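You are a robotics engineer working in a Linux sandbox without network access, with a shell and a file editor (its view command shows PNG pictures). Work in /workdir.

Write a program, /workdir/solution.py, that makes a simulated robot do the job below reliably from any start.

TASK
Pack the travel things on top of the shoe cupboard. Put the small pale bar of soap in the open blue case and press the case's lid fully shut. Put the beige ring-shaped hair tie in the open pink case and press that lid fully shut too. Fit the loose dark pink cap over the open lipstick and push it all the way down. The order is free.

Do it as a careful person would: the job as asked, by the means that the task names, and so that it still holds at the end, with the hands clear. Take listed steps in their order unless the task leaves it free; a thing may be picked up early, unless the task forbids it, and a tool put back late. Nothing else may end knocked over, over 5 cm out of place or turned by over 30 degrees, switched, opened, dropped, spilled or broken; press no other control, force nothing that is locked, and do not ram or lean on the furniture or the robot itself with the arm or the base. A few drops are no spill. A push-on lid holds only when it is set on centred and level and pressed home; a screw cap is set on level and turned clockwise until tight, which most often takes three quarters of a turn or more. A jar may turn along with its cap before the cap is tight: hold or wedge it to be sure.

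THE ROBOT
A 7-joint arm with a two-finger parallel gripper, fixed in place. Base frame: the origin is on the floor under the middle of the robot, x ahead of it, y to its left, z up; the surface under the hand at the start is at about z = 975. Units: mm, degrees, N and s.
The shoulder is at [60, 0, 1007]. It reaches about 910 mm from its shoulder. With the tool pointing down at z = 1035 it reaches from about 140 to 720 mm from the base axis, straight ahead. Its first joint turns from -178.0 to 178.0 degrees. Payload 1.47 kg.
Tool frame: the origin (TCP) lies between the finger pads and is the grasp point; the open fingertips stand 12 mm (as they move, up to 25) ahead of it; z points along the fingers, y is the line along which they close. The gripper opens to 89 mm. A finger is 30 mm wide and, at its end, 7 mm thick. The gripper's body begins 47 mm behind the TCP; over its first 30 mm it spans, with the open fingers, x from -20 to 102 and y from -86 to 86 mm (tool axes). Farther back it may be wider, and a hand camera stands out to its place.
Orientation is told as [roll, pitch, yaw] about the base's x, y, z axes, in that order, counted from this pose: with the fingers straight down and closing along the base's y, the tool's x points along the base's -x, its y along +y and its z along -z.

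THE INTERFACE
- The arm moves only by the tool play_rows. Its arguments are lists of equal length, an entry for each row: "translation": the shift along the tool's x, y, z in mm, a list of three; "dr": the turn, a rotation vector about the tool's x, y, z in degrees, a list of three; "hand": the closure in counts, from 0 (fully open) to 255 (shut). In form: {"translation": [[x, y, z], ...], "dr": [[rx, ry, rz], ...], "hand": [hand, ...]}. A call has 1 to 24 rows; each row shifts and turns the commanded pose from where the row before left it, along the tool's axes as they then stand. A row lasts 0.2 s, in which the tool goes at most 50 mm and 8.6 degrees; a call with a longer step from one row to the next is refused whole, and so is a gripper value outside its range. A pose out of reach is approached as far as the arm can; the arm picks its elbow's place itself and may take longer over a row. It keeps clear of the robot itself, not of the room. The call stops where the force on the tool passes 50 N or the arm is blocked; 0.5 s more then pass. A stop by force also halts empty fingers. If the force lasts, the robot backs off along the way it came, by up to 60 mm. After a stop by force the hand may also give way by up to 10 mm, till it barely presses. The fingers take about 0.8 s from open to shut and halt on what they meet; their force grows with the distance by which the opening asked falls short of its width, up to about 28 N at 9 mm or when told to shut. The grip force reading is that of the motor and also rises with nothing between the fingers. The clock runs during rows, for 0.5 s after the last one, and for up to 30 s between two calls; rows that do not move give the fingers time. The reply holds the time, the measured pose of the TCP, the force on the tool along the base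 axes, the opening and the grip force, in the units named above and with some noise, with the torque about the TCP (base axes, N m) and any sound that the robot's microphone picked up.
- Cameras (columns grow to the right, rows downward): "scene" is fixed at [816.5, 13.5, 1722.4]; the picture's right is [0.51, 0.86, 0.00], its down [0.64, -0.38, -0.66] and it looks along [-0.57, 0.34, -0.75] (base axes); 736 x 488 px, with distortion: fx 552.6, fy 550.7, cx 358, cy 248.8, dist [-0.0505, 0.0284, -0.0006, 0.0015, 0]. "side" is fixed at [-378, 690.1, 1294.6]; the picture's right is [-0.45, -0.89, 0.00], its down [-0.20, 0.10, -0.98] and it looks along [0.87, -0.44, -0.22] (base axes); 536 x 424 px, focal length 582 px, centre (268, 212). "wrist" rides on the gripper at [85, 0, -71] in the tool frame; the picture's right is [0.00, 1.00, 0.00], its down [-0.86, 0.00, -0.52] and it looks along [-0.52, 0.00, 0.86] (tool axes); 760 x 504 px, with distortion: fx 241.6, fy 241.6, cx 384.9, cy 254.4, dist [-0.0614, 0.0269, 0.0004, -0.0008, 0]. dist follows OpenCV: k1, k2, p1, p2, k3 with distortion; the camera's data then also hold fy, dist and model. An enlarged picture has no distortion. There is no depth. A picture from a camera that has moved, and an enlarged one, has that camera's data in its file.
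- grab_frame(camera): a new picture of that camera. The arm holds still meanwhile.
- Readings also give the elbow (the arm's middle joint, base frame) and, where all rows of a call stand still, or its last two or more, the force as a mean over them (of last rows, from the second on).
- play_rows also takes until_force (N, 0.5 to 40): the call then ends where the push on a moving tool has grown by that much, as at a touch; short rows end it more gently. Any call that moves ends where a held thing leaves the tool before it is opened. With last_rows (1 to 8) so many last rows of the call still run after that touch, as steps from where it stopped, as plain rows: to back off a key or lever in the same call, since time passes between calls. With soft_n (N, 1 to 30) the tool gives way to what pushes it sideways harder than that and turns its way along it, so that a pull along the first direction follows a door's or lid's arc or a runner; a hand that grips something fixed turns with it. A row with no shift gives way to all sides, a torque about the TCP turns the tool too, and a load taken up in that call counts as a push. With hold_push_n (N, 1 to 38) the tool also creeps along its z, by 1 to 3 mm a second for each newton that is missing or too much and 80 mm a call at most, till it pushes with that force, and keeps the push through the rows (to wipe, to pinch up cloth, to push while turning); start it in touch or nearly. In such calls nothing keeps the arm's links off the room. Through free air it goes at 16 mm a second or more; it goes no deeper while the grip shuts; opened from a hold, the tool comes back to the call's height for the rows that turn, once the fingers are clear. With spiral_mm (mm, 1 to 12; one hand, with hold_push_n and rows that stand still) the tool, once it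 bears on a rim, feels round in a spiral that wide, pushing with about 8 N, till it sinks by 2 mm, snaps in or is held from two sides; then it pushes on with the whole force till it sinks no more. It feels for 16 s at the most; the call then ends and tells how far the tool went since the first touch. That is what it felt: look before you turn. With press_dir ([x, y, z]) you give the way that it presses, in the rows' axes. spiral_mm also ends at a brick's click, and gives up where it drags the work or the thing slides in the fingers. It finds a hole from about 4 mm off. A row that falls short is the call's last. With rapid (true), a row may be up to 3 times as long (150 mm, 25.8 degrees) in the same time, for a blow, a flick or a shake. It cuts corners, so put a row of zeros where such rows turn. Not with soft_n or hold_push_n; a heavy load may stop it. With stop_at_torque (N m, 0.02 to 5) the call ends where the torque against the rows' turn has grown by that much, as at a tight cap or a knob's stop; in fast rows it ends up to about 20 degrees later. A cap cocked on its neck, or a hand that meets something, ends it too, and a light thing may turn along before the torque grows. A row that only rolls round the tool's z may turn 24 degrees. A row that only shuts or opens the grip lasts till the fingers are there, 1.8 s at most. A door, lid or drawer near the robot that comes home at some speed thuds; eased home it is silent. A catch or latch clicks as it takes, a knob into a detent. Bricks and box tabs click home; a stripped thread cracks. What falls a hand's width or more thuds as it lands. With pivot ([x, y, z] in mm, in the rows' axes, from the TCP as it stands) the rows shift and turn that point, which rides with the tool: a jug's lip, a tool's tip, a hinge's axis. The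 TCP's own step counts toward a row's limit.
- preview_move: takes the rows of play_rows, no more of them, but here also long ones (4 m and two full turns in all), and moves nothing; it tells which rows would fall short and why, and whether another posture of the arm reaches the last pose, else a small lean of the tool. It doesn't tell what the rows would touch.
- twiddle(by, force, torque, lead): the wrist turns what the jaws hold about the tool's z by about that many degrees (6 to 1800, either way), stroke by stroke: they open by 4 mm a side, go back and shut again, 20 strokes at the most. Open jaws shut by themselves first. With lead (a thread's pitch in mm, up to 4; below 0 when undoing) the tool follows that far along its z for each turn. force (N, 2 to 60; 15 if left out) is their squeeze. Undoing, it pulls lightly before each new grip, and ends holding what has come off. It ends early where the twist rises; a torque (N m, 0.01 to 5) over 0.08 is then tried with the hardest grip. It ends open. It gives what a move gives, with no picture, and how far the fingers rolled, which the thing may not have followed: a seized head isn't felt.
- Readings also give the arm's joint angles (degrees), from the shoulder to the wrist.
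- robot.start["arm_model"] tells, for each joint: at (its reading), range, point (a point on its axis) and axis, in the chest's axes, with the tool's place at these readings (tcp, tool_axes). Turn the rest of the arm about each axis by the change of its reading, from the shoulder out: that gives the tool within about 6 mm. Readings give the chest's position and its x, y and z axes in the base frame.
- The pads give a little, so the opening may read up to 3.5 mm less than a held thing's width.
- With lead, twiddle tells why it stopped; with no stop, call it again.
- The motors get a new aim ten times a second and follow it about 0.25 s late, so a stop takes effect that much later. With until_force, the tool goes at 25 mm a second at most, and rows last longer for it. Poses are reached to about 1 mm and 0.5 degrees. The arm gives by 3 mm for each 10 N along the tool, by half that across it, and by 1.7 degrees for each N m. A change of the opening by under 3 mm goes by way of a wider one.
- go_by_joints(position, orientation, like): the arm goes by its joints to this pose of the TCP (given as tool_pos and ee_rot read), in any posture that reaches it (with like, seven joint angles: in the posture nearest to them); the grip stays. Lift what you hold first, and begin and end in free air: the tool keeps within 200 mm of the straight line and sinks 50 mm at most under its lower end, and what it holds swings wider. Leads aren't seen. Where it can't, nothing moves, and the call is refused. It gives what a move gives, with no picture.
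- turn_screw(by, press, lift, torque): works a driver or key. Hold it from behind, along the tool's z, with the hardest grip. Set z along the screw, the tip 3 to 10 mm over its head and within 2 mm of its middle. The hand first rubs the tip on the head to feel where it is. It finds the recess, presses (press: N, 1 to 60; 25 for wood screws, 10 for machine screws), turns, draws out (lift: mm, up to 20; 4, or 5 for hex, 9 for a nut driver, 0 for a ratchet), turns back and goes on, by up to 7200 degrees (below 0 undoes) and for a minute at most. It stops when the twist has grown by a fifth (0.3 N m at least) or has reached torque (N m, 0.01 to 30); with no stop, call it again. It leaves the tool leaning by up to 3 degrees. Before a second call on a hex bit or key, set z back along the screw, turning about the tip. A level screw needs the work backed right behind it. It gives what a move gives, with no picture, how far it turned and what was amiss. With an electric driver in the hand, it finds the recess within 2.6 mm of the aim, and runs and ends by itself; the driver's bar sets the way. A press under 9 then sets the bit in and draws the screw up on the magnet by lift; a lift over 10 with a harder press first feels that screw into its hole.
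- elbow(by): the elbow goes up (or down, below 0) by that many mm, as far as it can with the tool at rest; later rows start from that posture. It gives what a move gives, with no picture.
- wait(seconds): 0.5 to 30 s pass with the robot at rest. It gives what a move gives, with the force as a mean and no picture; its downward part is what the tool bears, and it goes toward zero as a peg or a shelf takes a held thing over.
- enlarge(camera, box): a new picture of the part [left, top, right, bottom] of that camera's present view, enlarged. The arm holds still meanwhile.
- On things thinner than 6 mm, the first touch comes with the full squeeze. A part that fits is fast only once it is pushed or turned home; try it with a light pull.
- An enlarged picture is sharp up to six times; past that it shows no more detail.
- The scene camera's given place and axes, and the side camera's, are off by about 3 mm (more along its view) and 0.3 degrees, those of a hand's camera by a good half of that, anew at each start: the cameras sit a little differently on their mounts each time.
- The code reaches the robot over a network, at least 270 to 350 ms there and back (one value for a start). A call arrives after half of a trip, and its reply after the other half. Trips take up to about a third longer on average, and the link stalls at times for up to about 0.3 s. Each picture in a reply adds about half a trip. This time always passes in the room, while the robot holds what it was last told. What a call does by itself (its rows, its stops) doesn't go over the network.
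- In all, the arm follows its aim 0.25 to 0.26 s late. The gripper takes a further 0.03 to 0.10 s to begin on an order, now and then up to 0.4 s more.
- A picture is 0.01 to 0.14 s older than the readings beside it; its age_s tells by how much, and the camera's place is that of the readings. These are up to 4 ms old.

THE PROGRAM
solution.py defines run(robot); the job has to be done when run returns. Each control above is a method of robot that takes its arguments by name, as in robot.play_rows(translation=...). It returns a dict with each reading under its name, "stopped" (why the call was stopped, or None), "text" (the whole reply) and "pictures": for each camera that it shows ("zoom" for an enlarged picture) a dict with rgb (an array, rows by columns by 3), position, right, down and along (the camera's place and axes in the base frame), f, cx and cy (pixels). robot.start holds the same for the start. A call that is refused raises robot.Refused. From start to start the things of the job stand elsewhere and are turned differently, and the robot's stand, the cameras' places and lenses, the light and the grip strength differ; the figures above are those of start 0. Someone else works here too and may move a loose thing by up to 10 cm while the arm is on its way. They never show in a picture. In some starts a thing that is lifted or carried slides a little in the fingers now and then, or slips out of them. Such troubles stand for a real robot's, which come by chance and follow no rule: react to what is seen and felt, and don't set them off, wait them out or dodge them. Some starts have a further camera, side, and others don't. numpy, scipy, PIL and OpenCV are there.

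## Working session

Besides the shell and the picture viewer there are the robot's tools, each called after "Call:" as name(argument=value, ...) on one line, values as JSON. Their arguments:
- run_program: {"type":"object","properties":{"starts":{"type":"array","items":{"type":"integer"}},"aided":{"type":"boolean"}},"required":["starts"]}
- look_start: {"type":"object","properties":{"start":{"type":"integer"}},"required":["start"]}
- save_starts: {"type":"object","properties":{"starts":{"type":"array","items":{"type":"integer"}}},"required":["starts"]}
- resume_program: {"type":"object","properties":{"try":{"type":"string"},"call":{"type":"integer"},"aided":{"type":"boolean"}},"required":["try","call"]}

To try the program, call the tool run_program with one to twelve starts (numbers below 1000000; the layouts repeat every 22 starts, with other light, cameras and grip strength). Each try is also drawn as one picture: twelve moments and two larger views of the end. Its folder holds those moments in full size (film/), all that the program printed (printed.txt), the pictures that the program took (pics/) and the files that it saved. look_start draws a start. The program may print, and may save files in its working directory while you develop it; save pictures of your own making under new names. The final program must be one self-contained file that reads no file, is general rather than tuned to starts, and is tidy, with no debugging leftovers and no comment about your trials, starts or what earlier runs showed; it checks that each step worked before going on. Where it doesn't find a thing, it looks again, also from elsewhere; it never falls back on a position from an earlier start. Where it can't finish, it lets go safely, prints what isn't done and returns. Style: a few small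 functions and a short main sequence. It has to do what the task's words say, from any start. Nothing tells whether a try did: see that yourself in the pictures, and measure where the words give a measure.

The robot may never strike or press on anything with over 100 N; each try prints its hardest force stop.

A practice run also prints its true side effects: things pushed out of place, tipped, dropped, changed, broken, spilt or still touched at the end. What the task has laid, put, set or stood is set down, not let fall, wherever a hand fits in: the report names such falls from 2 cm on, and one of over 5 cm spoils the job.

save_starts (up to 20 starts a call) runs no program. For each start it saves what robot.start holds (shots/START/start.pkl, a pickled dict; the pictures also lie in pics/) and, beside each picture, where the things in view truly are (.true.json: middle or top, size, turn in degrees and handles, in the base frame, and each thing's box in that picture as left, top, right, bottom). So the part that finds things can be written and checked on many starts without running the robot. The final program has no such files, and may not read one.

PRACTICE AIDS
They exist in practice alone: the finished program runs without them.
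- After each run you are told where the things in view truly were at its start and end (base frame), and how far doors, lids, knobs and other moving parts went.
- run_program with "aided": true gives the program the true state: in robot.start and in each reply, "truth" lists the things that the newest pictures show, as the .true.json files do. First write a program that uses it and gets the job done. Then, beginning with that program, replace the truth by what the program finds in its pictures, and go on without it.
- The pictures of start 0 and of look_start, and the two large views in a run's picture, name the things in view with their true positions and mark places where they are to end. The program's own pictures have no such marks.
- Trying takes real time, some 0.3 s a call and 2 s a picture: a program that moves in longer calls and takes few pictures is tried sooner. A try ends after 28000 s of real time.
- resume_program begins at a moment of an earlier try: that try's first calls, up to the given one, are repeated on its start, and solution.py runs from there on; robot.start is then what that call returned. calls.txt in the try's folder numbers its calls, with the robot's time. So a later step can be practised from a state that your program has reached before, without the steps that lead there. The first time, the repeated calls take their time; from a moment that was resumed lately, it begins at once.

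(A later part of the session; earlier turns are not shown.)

View /workdir/dev/t1.png

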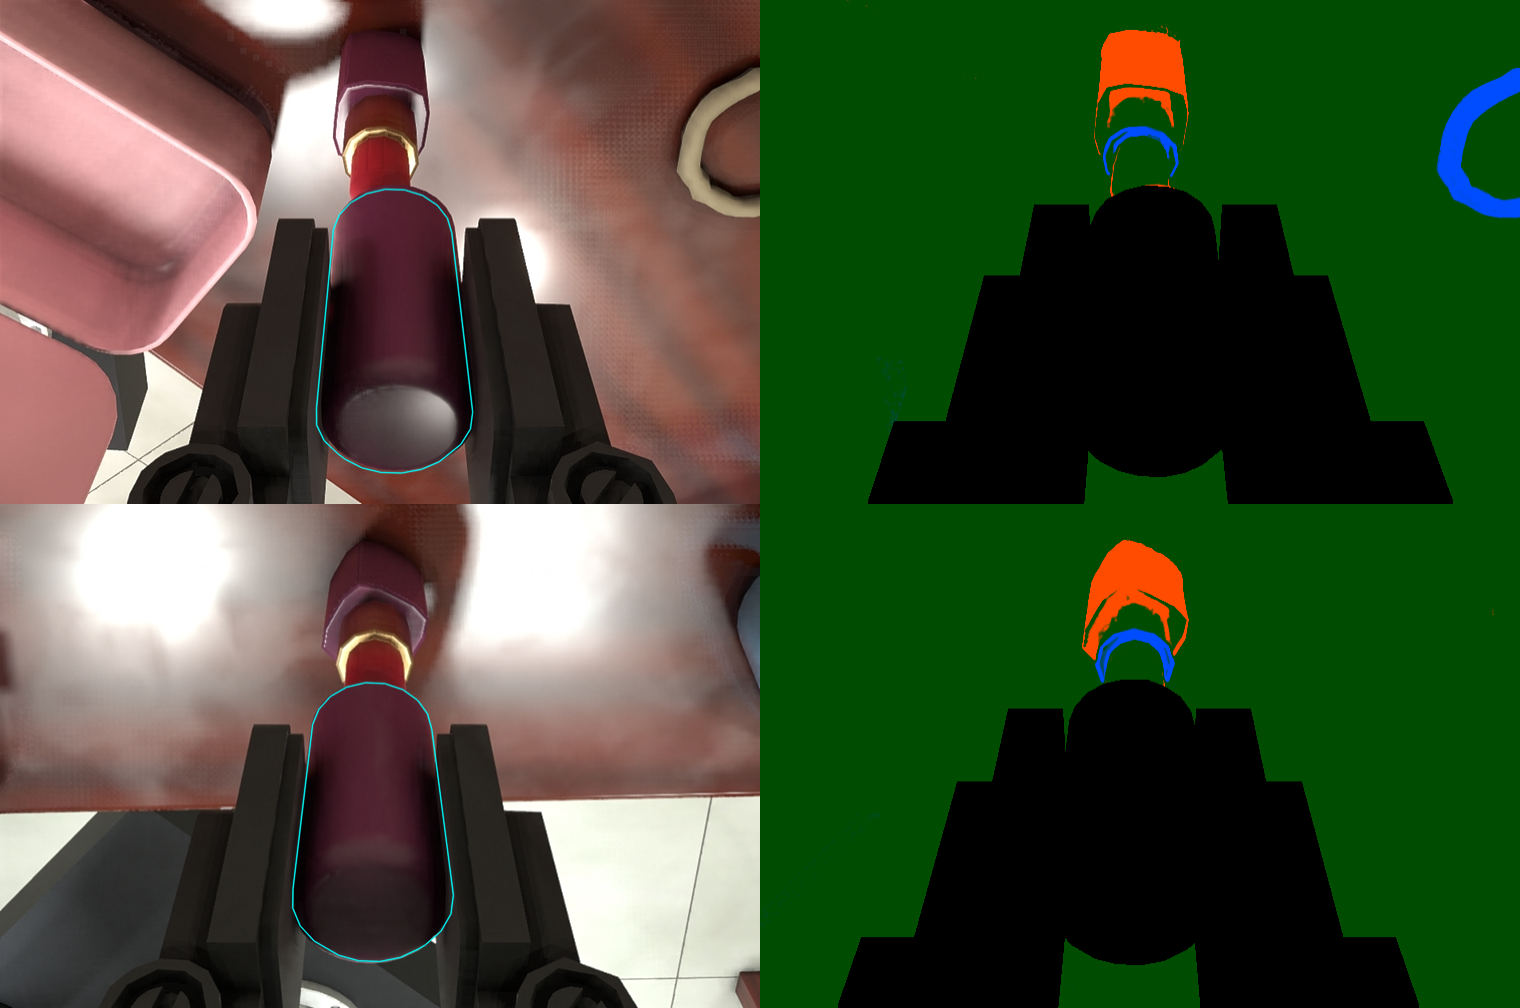

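```bash
cd /workdir; ls dev runs; wc -l dev/p*_*.py; cat dev/mk.sh; cat dev/p1_geom.py dev/p2_see.py
```

```text
dev:
base.py
base2.py
col.py
dbg.py
ev1.py
ev2.py
ev3.py
ev4.py
ev5.py
ev6.py
he.pk
lab.py
lay.py
lg.sh
m1.png
m2.png
mini.py
mk.sh
mont.py
ortho.py
p1_geom.py
p2_see.py
p3_top.py
p4_arm.py
p5_scene.py
p6_job.py
pk.py
plan1.py
sol.py
st.py
t1.png
t2.png
tile.py
top1.py
vw.py

runs:
003_start0
004_start0
005_start0
006_start0
007_start1
007_start10
007_start11
007_start12
007_start2
007_start3
007_start4
007_start5
007_start6
007_start7
007_start8
007_start9
008_start1
008_start2
  154 dev/p1_geom.py
  125 dev/p2_see.py
   35 dev/p3_top.py
   82 dev/p4_arm.py
  173 dev/p5_scene.py
  280 dev/p6_job.py
  849 total
#!/bin/sh
cd /workdir; cat dev/p1_geom.py dev/p2_see.py dev/p3_top.py dev/p4_arm.py dev/p5_scene.py dev/p6_job.py > dev/sol.py
if [ "$1" = clean ]; then cp dev/sol.py solution.py; else cat dev/sol.py dev/dbg.py > solution.py; fi
python -c "import ast;ast.parse(open('/workdir/solution.py').read())"; wc -l dev/sol.py
"""Pack the soap and the hair tie into their cases, shut the lids and cap the lipstick."""
import cv2
import numpy as np
from scipy.spatial.transform import Rotation

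TOP = 975.0                              # height of the cupboard's top
TOP_DEPTH = 360.0
SHOULDER = np.array([60.0, 0.0, 1007.0])
UP = np.array([0.0, 0.0, 1.0])
CAMERA = np.array([85.0, 0.0, -71.0])    # the wrist camera's place and axes on the tool
CAMERA_AXES = {"right": [0, 1, 0], "down": [-0.8563, 0, -0.5165], "along": [-0.5165, 0, 0.8563]}
SOAP, TIE, CAP, LIPSTICK = "soap", "hair tie", "cap", "lipstick"
BLUE, PINK = CASES = "blue case", "pink case"
THINGS = (BLUE, PINK, CAP, LIPSTICK, SOAP, TIE)
RNG = np.random.default_rng(0)


class Setback(Exception):
    """A step did not work; the job looks again and starts that part anew."""


# ---------------------------------------------------------------- geometry
# A thing's place is [x, y, z of its foot, yaw, tilt]; for a case, tilt is the lid's angle.
# A hand pose is [x, y, z, heading of the camera's side, lean toward x, lean toward y].

def unit(angle):
    angle = np.radians(angle)
    return np.stack([np.cos(angle), np.sin(angle), 0 * angle], -1)


def wrap(angle):
    return (angle + 180) % 360 - 180


def azimuth(point):
    return np.degrees(np.arctan2(point[1] - SHOULDER[1], point[0] - SHOULDER[0]))


def ring(length, width, radius, z):
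    """The outline of a level rectangle with rounded corners."""
    corners = np.repeat([[1, 1, 0], [-1, 1, 0], [-1, -1, 0], [1, -1, 0]], 5, 0)
    arcs = unit(np.add.outer([0, 90, 180, 270], np.linspace(0, 90, 5)).ravel())
    return corners * [length / 2 - radius, width / 2 - radius, 0] + radius * arcs + z * UP


def rounds(*levels):
    """Circles about the upright axis, each given as (radius, height)."""
    return np.vstack([r * unit(np.arange(0, 360, 18.0)) + z * UP for r, z in levels])


def box_corners(boxes):
    """The corners of boxes that are given as [low corner, high corner]."""
    return np.array(boxes, float)[:, np.array(list(np.ndindex(2, 2, 2))), [0, 1, 2]]


HINGE = np.array([-34.0, 0.0, 38.0])     # in a case's axes, whose x points to its front
CASE_BODY = np.vstack([ring(64, 96, 13, 0), ring(68, 100, 15, 4), ring(68, 100, 15, 36)])
CASE_LID = np.vstack([ring(68, 100, 15, 36), ring(68, 100, 15, 40)])
SOAP_BODY = np.vstack([ring(47, 26, 5, 0), ring(53, 32, 8, 5), ring(53, 32, 8, 13), ring(47, 26, 5, 18)])
# The convex parts of each thing: (colour, corners, kind).
SHAPES = {
    BLUE: [("blue", CASE_BODY, "solid"), ("blue", CASE_LID, "lid")],
    PINK: [("pink", CASE_BODY, "solid"), ("pink", CASE_LID, "lid")],
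    SOAP: [("pale", SOAP_BODY, "solid")],
    TIE: [("beige", rounds((21.7, 1), (22.7, 3), (21.7, 5)), "solid"), ("beige", rounds((16.5, 3)), "hole")],
    CAP: [("plum", rounds((10.5, 0), (10.5, 40), (9, 41.7)), "solid")],
    LIPSTICK: [("red", rounds((6, 44), (6, 56), (2, 66)), "solid"),
               ("plum", rounds((10.8, 0), (10.8, 29.5)), "solid")],
    "sleeve": [("gold", rounds((7.8, 43), (7.8, 44)), "solid"), ("gold", rounds((6.2, 44)), "hole")],
    "open pads": [("black", pad, "solid") for pad in box_corners([[[-14, 44.4, -29], [14, 52.7, 9.3]],
                                                                  [[-14, -52.7, -29], [14, -44.4, 9.3]]])],
}
# A circle (radius, height) that lies within each thing whichever way it is turned.
CORES = {BLUE: (25, 30), PINK: (25, 30), SOAP: (11, 12), TIE: (20, 4), CAP: (6, 25), LIPSTICK: (3, 52)}


def placed(name, places):
    """The parts of a thing at each of many places: (colour, corners by place, kind)."""
    places = np.atleast_2d(places)
    turn = Rotation.from_euler("z", places[:, 3:4], degrees=True).as_matrix().transpose(0, 2, 1)
    tilt = Rotation.from_euler("y", -places[:, 4:5], degrees=True).as_matrix().transpose(0, 2, 1)
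    for colour, corners, kind in SHAPES[name]:
        if kind == "lid":
            corners = (corners - HINGE) @ tilt + HINGE
        elif name not in CASES:
            corners = corners @ tilt
        yield colour, corners @ turn + places[:, None, :3], kind


def hand_pose(point, heading, pitch=0.0):
    """The pose whose fingers lean by pitch toward the camera's side."""
    heading = azimuth(point) + wrap(heading - azimuth(point))
    return np.array([*point, heading, *(pitch * unit(heading)[:2])])


def tool_axes(pose):
    level = np.column_stack([unit(pose[3]), unit(pose[3] - 90), -UP])
    return Rotation.from_rotvec([pose[5], -pose[4], 0], degrees=True).as_matrix() @ level


def fingertip(gap):
    """How far the fingertips stand ahead of the TCP."""
    return np.sqrt(55 ** 2 - max(gap / 2 - 9, 0) ** 2) - 30


def hand_boxes(gap):
    """The hand as boxes [low corner, high corner] in tool axes: pads first, camera and wrist last."""
    tip, side = fingertip(gap), gap / 2
    finger = [[[-15, side, tip - 40], [15, side + 7, tip]], [[-9, side, tip - 42], [9, side + 13.5, tip - 9]],
              [[-15, side, -60], [15, side + 17, tip - 40]], [[-15, side, -60], [15, side + 27, tip - 50]],
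              [[-15, 0, -75], [15, min(side + 48, 86), min(tip - 60, -40)]]]
    boxes = [b for low, high in finger
             for b in ([low, high], [[low[0], -high[1], low[2]], [high[0], -low[1], high[2]]])]
    boxes += [[[-24, -52, -80], [24, 52, -46]], [[-38, -52, -180], [38, 52, -80]],
              [[-56, -25, -118], [-28, 25, -81]], [[35, -6, -126], [85, 6, -86]],
              [[76, -14, -98], [111, 14, -64]], [[-54, -54, -300], [54, 54, -180]]]
    return np.array(boxes, float)


def stretch(pose):
    """How far the arm's wrist is from the shoulder; the arm is straight at 649."""
    fingers = tool_axes(pose)[:, 2]
    flange = pose[:3] - 247 * fingers - SHOULDER
    return np.hypot(flange @ fingers, np.linalg.norm(np.cross(flange, fingers)) - 76)


def within_reach(pose):
    """The pose, leant outward as far as the arm needs it."""
    pose = pose.copy()
    while stretch(pose) > 638 and np.hypot(*pose[4:]) < 45:
        pose[4:] += 2 * unit(azimuth(pose))[:2]
    return pose


def shifted(pose, shift):
    return np.array([*(pose[:3] + shift), *pose[3:]])


def raised(pose, height):
    return shifted(pose, (height - pose[2]) * UP)


def carried(points, start, end):
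    """Where points that ride with the hand get to when it goes from one pose to another."""
    return (points - start[:3]) @ tool_axes(start) @ tool_axes(end).T + end[:3]


def pose_of(position, axes, heading):
    """The hand pose with these tool axes whose heading is nearest to the given one."""
    outward = axes[:2, 2]
    lean = outward / max(np.hypot(*outward), 1e-9) * np.degrees(np.arcsin(np.hypot(*outward)))
    ahead = Rotation.from_rotvec([-lean[1], lean[0], 0], degrees=True).apply(axes[:, 0])
    return np.array([*position, heading + wrap(np.degrees(np.arctan2(ahead[1], ahead[0])) - heading), *lean])


# ---------------------------------------------------------------- seeing
# A colour is three ranges: redness, tint (which is 0 on the wood and in its glare) and lightness.
COLOURS = {
    "wood": ((0.2, 0.9), (-0.09, 0.09), (0, 9)),
    "blue": ((-1.0, -0.14), (-0.1, 0.3), (3.5, 9)),
    "pink": ((0.1, 0.58), (0.06, 0.28), (3.5, 9)),
    "pale": ((-0.25, 0.02), (-0.3, 0.0), (4.2, 9)),
    "beige": ((0.0, 0.3), (-0.4, -0.06), (3.4, 9)),
    "plum": ((0.35, 1.02), (0.27, 1.2), (0, 9)),
    "red": ((0.95, 2.0), (0.25, 0.8), (0, 9)),
    "gold": ((0.0, 0.6), (-0.9, -0.12), (4.0, 9)),
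    "black": ((-0.3, 0.25), (-0.3, 0.2), (0, 4.1)),
}


def chroma(logs):
    """Redness, tint and lightness from the logarithms of red, green and blue."""
    redness = logs[..., 0] - logs[..., 1]
    return redness, logs[..., 2] - logs[..., 1] + 0.36 * redness - 0.08, logs[..., 1]


def white_point(pictures):
    """A camera's colour cast, from the bright greys and the wood that its pictures show."""
    pixels = np.vstack([cv2.blur(p["rgb"], (3, 3))[::4, ::4].reshape(-1, 3) for p in pictures]).astype(float)
    pixels = pixels[pixels.max(1) < 245]
    bright = pixels[pixels.sum(1) > np.median(pixels.sum(1))]
    white = np.ones(3)
    for _ in range(3):
        white = np.median(bright[(bright / white).min(1) > 0.65 * (bright / white).max(1)], 0)
        white /= white.mean()
    redness, tint, _ = chroma(np.log(pixels / white + 5))
    white[2] *= np.exp(np.median(tint[(redness > 0.3) & (redness < 0.7)]))
    return white


class View:
    """A picture with its camera; hidden lists convex things, by their corners, that block the view."""

    def __init__(self, picture, white, hidden=()):
        self.cam = picture
        self.eye = np.array(picture["position"])
        self.logs = np.log(cv2.GaussianBlur(picture["rgb"].astype(np.float32), (0, 0), 0.8) / white + 5)
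        self.logs = self.logs.astype(np.float32)
        self.free = np.ones(self.logs.shape[:2], np.float32)
        for corners in hidden:
            hull = cv2.convexHull(self.project(corners).astype(np.float32))
            cv2.fillConvexPoly(self.free, hull.round().astype(np.int32), 0)
        self.free = cv2.erode(self.free, np.ones((7, 7)))
        self.maps = {}

    def project(self, points):
        cam, rays = self.cam, points - self.eye
        depth = np.maximum(rays @ cam["along"], 1.0)
        x, y = (np.clip(rays @ cam[axis] / depth, -2.5, 2.5) for axis in ("right", "down"))
        if cam.get("dist") is not None:
            k1, k2, p1, p2, k3 = cam["dist"]
            r = np.minimum(x * x + y * y, 1.3 * (cam["cx"] ** 2 + cam["cy"] ** 2) / cam["f"] ** 2)
            gain = 1 + r * (k1 + r * (k2 + r * k3))
            x, y = x * gain + 2 * p1 * x * y + p2 * (r + 2 * x * x), y * gain + p1 * (r + 2 * y * y) + 2 * p2 * x * y
        return np.stack([cam["f"] * x + cam["cx"], cam.get("fy", cam["f"]) * y + cam["cy"]], -1)

    def likeness(self, colour):
        """For each pixel, from 0 to 1, how well it has that colour."""
        if colour not in self.maps:
            inside = [np.clip(np.minimum(value - low, high - value) / soft + 0.5, 0, 1)
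                      for value, (low, high), soft in zip(chroma(self.logs), COLOURS[colour], (0.08, 0.06, 0.4))]
            self.maps[colour] = np.prod(inside, 0) * self.free
        return self.maps[colour]

    def contrast(self, colour, corners, kind, blur):
        """How sharply the outlines of a convex part bound its colour: summed, length in view, whole length."""
        flat = self.project(corners).astype(np.float32)
        extreme = (flat @ unit(np.arange(0, 360, 15.0))[:, :2].T.astype(np.float32)).argmax(1)
        hull = np.take_along_axis(flat, extreme[..., None], 1)
        sides = np.roll(hull, -1, 1) - hull
        spots = (hull[:, :, None] + sides[:, :, None] * np.float32([[1 / 6], [0.5], [5 / 6]])).reshape(len(hull), -1, 2)
        sides = np.repeat(sides, 3, 1)
        lengths = np.hypot(sides[..., 0], sides[..., 1]) + 1e-6
        pixels = max(1.0, blur * self.cam["f"] / np.linalg.norm(corners[0, 0] - self.eye))
        out = sides[..., ::-1] * np.float32([1, -1]) * ((-pixels if kind == "hole" else pixels) / lengths)[..., None]
        step = np.linalg.norm(sample(self.logs, spots - out) - sample(self.logs, spots + out), axis=-1)
        inner, outer = (sample(self.likeness(colour), spots + k * out) for k in (-1.5, 1.5))
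        seen = lengths * sample(self.free, spots - out) * sample(self.free, spots + out)
        return (seen * inner * (1 - 0.7 * outer) * step / (step + 0.25)).sum(1), seen.sum(1), lengths.sum(1)


def sample(image, spots):
    return cv2.remap(image, spots.astype(np.float32), None, cv2.INTER_LINEAR)


def support(name, places, views, blur):
    """For each place: how well the views show the thing there, and what share of it is in view."""
    shown, seen, whole = sum(np.array(view.contrast(*part, blur))
                             for part in placed(name, places) for view in views)
    return shown / (0.8 * seen + 0.2 * whole), seen / whole


def fit(name, seeds, spread, views, finest=0.6):
    """Breed the best place from the seeds, in ever finer steps; return it with its support."""
    best, size = np.atleast_2d(seeds), spread[0]
    while size > finest / 8:
        trials = best[RNG.integers(len(best), size=max(160, 4 * len(best)))]
        trials = trials + RNG.normal(size=trials.shape) * spread * size / spread[0]
        trials = np.vstack([best, trials])
        scores = support(name, trials, views, np.clip(0.7 * size, finest, 2 if name == TIE else 5))[0]
        best = trials[np.argsort(-scores)[:max(10, len(best) // 3)]]
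        size *= 0.78
    return best[0], support(name, best[:1], views, 1.5)[0][0]


def search(name, views, cells, allowed, guess):
    """Look for a thing near a guess, and on the allowed cells of a grid where its colour stands out."""
    radius, height = CORES[name]
    like = seen = 0
    for view in views:
        for offset in rounds((radius, height))[::3]:
            spots = view.project(cells + offset)
            like, seen = like + sample(view.likeness(SHAPES[name][0][0]), spots), seen + sample(view.free, spots)
    like /= seen + 4
    standing_out = like - cv2.blur(like, (10 + radius, 10 + radius))
    cells = cells[allowed][np.argsort(-standing_out[allowed])[:200]]
    seeds = np.column_stack([cells, RNG.uniform(0, 360, len(cells)), np.full(len(cells), guess[4])])
    return fit(name, np.vstack([seeds, guess]), [6, 6, 0, 25, 0], views)
```

```bash
cd /workdir; cat dev/p3_top.py dev/p4_arm.py dev/p5_scene.py
```

```text
def grid(along, first, second, step):
    """Cells on the plane of the top, over two ranges from the shoulder: along a direction and to its right."""
    a, b = np.meshgrid(np.arange(*first, step), np.arange(*second, step))
    return np.multiply.outer(a, unit(along)) + np.multiply.outer(b, unit(along - 90)) + [*SHOULDER[:2], TOP]


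def woodiness(views, cells):
    """For each cell: how many of the views show wood there, and how many show it at all."""
    spots = [view.project(cells) for view in views]
    return (sum(sample(view.likeness("wood"), s) for view, s in zip(views, spots)),
            sum(sample(view.free, s) for view, s in zip(views, spots)))


class Top:
    """The cupboard's top: the direction of the wall behind it, and its edges measured from the shoulder."""

    def __init__(self, views):
        cells = grid(0.0, (-850, 850), (-850, 850), 6.0)
        woody, seen = woodiness(views, cells)
        is_wood = (woody > 0.55 * seen + 0.1) & (np.linalg.norm(cells - SHOULDER, axis=2) < 850)
        wood, weights = cells[is_wood] - SHOULDER, woody[is_wood] ** 2
        strip = np.concatenate([[-1] * 6, [1] * 6, [0.2] * (int(TOP_DEPTH / 5) - 12), [1] * 6, [-1] * 6])
        angles, marks = np.arange(-180, 180, 1.0), np.arange(170, 900, 5)
        votes = np.array([np.convolve(np.histogram(wood @ unit(a), marks, weights=weights)[0], strip, "valid")
                          for a in angles])
        turn, shift = np.unravel_index(votes.argmax(), votes.shape)
        self.facing, self.front = angles[turn], marks[shift + 6]
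        self.out, self.right = unit(self.facing), unit(self.facing - 90)
        self.back = self.front + TOP_DEPTH
        on_top = np.abs(wood @ self.out - self.front - TOP_DEPTH / 2) < TOP_DEPTH / 2
        counts, marks = np.histogram(wood[on_top] @ self.right, np.arange(-900, 900, 12))
        self.ends = marks[np.flatnonzero(counts > 0.4 * counts.max())[[0, -1]]] + [0, 12]
        self.cells = grid(self.facing, (self.front + 10, self.back - 10), self.ends, 4.0)


# ---------------------------------------------------------------- the arm

class Arm:
    """Moves through hand poses, and remembers what the fingers hold and what was heard."""

    def __init__(self, robot):
        self.robot, self.reading = robot, robot.start
        self.aim = self.measured(azimuth(robot.start["tool_pos"]) - robot.start["joint angles"][6])
        self.opening = 89.0
        self.load = None
        self.heard = ""

    def measured(self, heading=None):
        axes = Rotation.from_euler("xyz", self.reading["ee_rot"], degrees=True).as_matrix() * [-1, 1, -1]
        return pose_of(self.reading["tool_pos"], axes, self.aim[3] if heading is None else heading)

    @property
    def gap(self):
        return self.reading["finger_gap"]

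    def move(self, *goals, step=40.0, rest=0, **options):
        """Go through the goals in steps of that many mm, then rest for some rows. True if stopped on the way."""
        poses = [self.aim]
        for goal in goals:
            way = goal - poses[-1]
            rows = int(np.ceil(max(np.linalg.norm(way[:3]) / step, np.linalg.norm(way[3:]) / 8)))
            poses += list(np.linspace(poses[-1], goal, rows + 1)[1:])
        poses += [poses[-1]] * rest
        counts = int(np.interp(self.opening, [0, 18.9, 36.7, 54, 68.1, 88.7], [255, 200, 150, 100, 60, 0]))
        for first in range(0, len(poses) - 1, 24):
            part = poses[first:first + 25]
            axes = [tool_axes(pose) for pose in part]
            self.reading = self.robot.play_rows(
                translation=[((b - a)[:3] @ turn).tolist() for a, b, turn in zip(part, part[1:], axes)],
                dr=[Rotation.from_matrix(a.T @ b).as_rotvec(degrees=True).tolist() for a, b in zip(axes, axes[1:])],
                hand=[counts] * (len(part) - 1), **options)
            self.heard += " ".join(line for line in self.reading["text"].splitlines() if line.startswith("heard"))
            self.aim = part[-1]
            if self.reading["stopped"]:
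                self.aim = self.measured(azimuth(self.reading["tool_pos"]) - self.reading["joint angles"][6])
            if self.load and self.gap < self.load.width - 7:
                name, self.load = self.load.name, None
                raise Setback(f"the {name} slipped out of the fingers")
            if self.reading["stopped"]:
                return True
        return False

    def go(self, *goals, **options):
        """A move through free air."""
        if self.move(*goals, **options):
            raise Setback(f"the arm was stopped: {self.reading['stopped']}")

    def settle(self):
        """Let the arm come to rest, and count further moves from where it then is."""
        self.go(rest=2)
        self.aim = self.measured()

    def fingers(self, opening):
        self.opening = opening
        self.move(rest=5)

    def let_go(self):
        self.load = None
        self.fingers(self.gap + 8)


class Load:
    """A held thing: its place while the hand was at the pose where it took it."""

    def __init__(self, name, place, pose, pitch, width):
        self.name, self.place, self.pose, self.pitch, self.width = name, place, pose, pitch, width

    def corners(self, pose):
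        return carried(next(placed(self.name, self.place))[1][0], self.pose, pose)

    def pose_for(self, foot, heading, pitch):
        """The hand pose that has the thing's middle over a spot and its lowest point at that spot's height."""
        pose = hand_pose(foot, heading, pitch)
        corners = self.corners(pose)
        return shifted(pose, foot - [*corners.mean(0)[:2], corners[:, 2].min()])


# ---------------------------------------------------------------- what is where
ENOUGH = {BLUE: 0.22, PINK: 0.22, SOAP: 0.3, TIE: 0.3, CAP: 0.35, LIPSTICK: 0.18}    # support of a true find


def nearest(poses, gap, points, load=None):
    """The least distance from the hand and its load, at any of these poses, to any of the points."""
    boxes, least = hand_boxes(gap), 1e6
    if load:
        local = (load.corners(load.pose) - load.pose[:3]) @ tool_axes(load.pose)
        boxes = np.vstack([boxes, [[local.min(0), local.max(0)]]])
    points = points[np.linalg.norm(points[:, :2] - poses[0][:2], axis=1) < 170]
    for pose in poses:
        local = ((points - pose[:3]) @ tool_axes(pose))[:, None]
        least = (np.maximum(np.maximum(boxes[:, 0] - local, local - boxes[:, 1]), 0) ** 2).sum(2).min(initial=least)
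    return np.sqrt(least)


class Scene:
    """Where the things stand, kept up to date from the wrist camera."""

    def __init__(self, arm):
        self.arm, self.places, self.stowed = arm, {}, set()
        self.least_room = 8.0
        pictures = [arm.robot.start["pictures"][camera] for camera in ("wrist", "scene")]
        hand = box_corners(hand_boxes(arm.gap)[:11]) @ tool_axes(arm.aim).T + arm.aim[:3]
        self.top = Top([View(picture, white_point([picture]), hidden) for picture, hidden in zip(pictures, (hand, ()))])
        pictures = self.sweep(-40, 30)
        self.white, self.mount = white_point(pictures), CAMERA
        on_tool = [View({**picture, **CAMERA_AXES, "position": CAMERA}, self.white) for picture in pictures]
        self.mount = CAMERA - fit("open pads", np.zeros((30, 5)), [3, 3, 3, 0, 0], on_tool, 0.4)[0][:3]
        views = [self.view(picture) for picture in pictures]
        self.top = Top(views)
        if not all([self.find(name, views) for name in THINGS]):
            self.survey()
        self.clutter = self.find_clutter(pictures)

    def picture(self):
        self.arm.settle()
        return self.arm.robot.grab_frame(camera="wrist")["pictures"]["wrist"]

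    def sweep(self, depth, lean):
        """Three pictures along the top, from that far behind its front edge."""
        top, pictures = self.top, []
        for side in (-190, 0, 190):
            point = SHOULDER + (top.front + depth) * top.out + side * top.right
            self.arm.go(raised(hand_pose(point, top.facing, lean), 1225))
            pictures.append(self.picture())
        return pictures

    def pose_at(self, picture):
        """The hand's pose when a wrist picture was taken."""
        axes = sum(np.outer(picture[name], axis) for name, axis in CAMERA_AXES.items())
        return pose_of(picture["position"] - axes @ CAMERA, axes, self.arm.aim[3])

    def view(self, picture, hidden=()):
        """A wrist picture with the camera's true place, and with the hand and its load masked."""
        pose = self.pose_at(picture)
        hidden = [*hidden, *(box_corners(hand_boxes(self.arm.gap)[:11]) @ tool_axes(pose).T + pose[:3])]
        if self.arm.load:
            hidden.append(self.arm.load.corners(pose))
        return View({**picture, "position": pose[:3] + tool_axes(pose) @ self.mount}, self.white, hidden)

    def loose(self):
        """The things that stand on the top by themselves."""
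        return [name for name in THINGS if name not in self.stowed and not (self.arm.load and self.arm.load.name == name)]

    def find(self, name, views, radius=np.inf):
        """Find a thing anew within that radius of its last place. True if the views show it."""
        cells = self.top.cells
        guess = self.places.get(name, np.array([*cells[0, 0], 0, 100 if name in CASES else 0]))
        allowed = (np.linalg.norm(cells - guess[:3], axis=2) < radius) & (np.linalg.norm(cells - SHOULDER, axis=2) < 800)
        place, score = search(name, views, cells, allowed, guess)
        if score >= ENOUGH[name]:
            self.places[name] = place
        return score >= ENOUGH[name]

    def survey(self):
        """Look over the whole top, and from other sides while something is missing."""
        views, missing = [], self.loose()
        for depth, lean in [(130, 17), (190, -5)] if self.arm.load else [(130, 17), (-40, 30), (190, -5)]:
            self.arm.go(*self.way_out())
            views = [self.view(picture) for picture in self.sweep(depth, lean)]
            missing = [name for name in missing if not self.find(name, views)]
            if not missing:
                return
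        for name in missing:
            self.places.pop(name, None)

    def find_clutter(self, pictures):
        """Points round whatever else stands on the top, such as shoes."""
        things = [corners[0] for name in self.places for _, corners, _ in placed(name, self.places[name])]
        woody, seen = woodiness([self.view(picture, things) for picture in pictures], self.top.cells)
        taken = cv2.morphologyEx(((seen > 0.9) & (woody < 0.5)).astype(np.uint8), cv2.MORPH_CLOSE, np.ones((2, 2)))
        taken = cv2.morphologyEx(taken, cv2.MORPH_OPEN, cv2.getStructuringElement(cv2.MORPH_ELLIPSE, (11, 11)))
        outline = self.top.cells[taken > cv2.erode(taken, np.ones((3, 3)), borderValue=0)][::2]
        return np.vstack([outline + height * UP for height in (20, 45, 70)])

    def place(self, name):
        if name not in self.places:
            raise Setback(f"the {name} is nowhere to be seen")
        return self.places[name]

    def look(self, name):
        """Find this thing and its neighbours anew from here. True if all are about where they were."""
        before = dict(self.places)
        picture = self.picture()
        views = [self.view(picture)]
        if self.arm.load:
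            self.look_at_load(picture)
        if not self.find(name, views, 130):
            self.survey()
            views = []
        for other in self.loose() if views else ():
            if other != name and other in before and np.linalg.norm((before[other] - before[name])[:2]) < 220:
                if support(other, before[other], views, 1.5)[1][0] > 0.7:
                    self.find(other, views, 130)
        return all(np.linalg.norm((place - before.get(other, 0))[:2]) < 8 for other, place in self.places.items())

    def look_at_load(self, picture):
        """Find anew how the held thing sits in the fingers."""
        load, pose = self.arm.load, self.pose_at(picture)
        turn = tool_axes(load.pose) @ tool_axes(pose).T
        camera = {name: turn @ picture[name] for name in CAMERA_AXES}
        view = View({**picture, **camera, "position": load.pose[:3] + tool_axes(load.pose) @ self.mount}, self.white)
        place, score = fit(load.name, load.place, [3, 3, 0, 0, 0], [view], 0.3)
        if score > 0.2:
            load.place = place

    # ------------------------------------------------------------ room for the hand

    def edges(self, name):
        """Points along the edges of a thing."""
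        shares = np.arange(0, 1, 0.125) if name in CASES else [0]
        return np.vstack([corners[0] + share * (np.roll(corners[0], 1, 0) - corners[0])
                          for _, corners, _ in placed(name, self.places[name]) for share in shares])

    def obstacles(self, *left_out):
        held = self.arm.load and self.arm.load.name
        return np.vstack([self.clutter, *(self.edges(name) for name in self.places if name not in (held, *left_out))])

    def hover(self):
        """The height at which the hand and its load pass over everything."""
        return self.obstacles()[:, 2].max() + 60

    def clearance(self, poses, gap, points, load=None):
        """The least room at any of these poses: to the points, the wall, the top and whatever stands past its ends."""
        corners, top = box_corners(hand_boxes(gap)), self.top
        hand = np.array([corners @ tool_axes(pose).T + pose[:3] - SHOULDER for pose in poses])
        return min(nearest(poses, gap, points, load), top.back - 2 - (hand @ top.out).max(),
                   top.ends[1] + 125 - (hand @ top.right).max(), hand[:, 10:, :, 2].min() + SHOULDER[2] - TOP)

    def column(self, pose):
        """The way from a pose straight up to the hover height."""
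        return [within_reach(raised(pose, z)) for z in np.linspace(pose[2], max(pose[2], self.hover()), 6)]

    def off_the_wall(self, pose):
        """The pose, drawn back so that the camera can swing round."""
        excess = max((pose[:3] - SHOULDER) @ self.top.out - self.top.back + 150, 0)
        return within_reach(np.array([*(pose[:3] - excess * self.top.out), pose[3], 0, 0]))

    def way_out(self):
        way = self.column(self.arm.aim)[1:]
        return [*way, self.off_the_wall(way[-1])]

    def travel(self, pose):
        """Go to the hover height over a pose."""
        over = self.column(pose)[-1]
        if np.abs(over - self.arm.aim)[[0, 1, 3]].max() > 15:
            self.arm.go(*self.way_out(), self.off_the_wall(over), over)
        else:
            self.arm.go(over)
```

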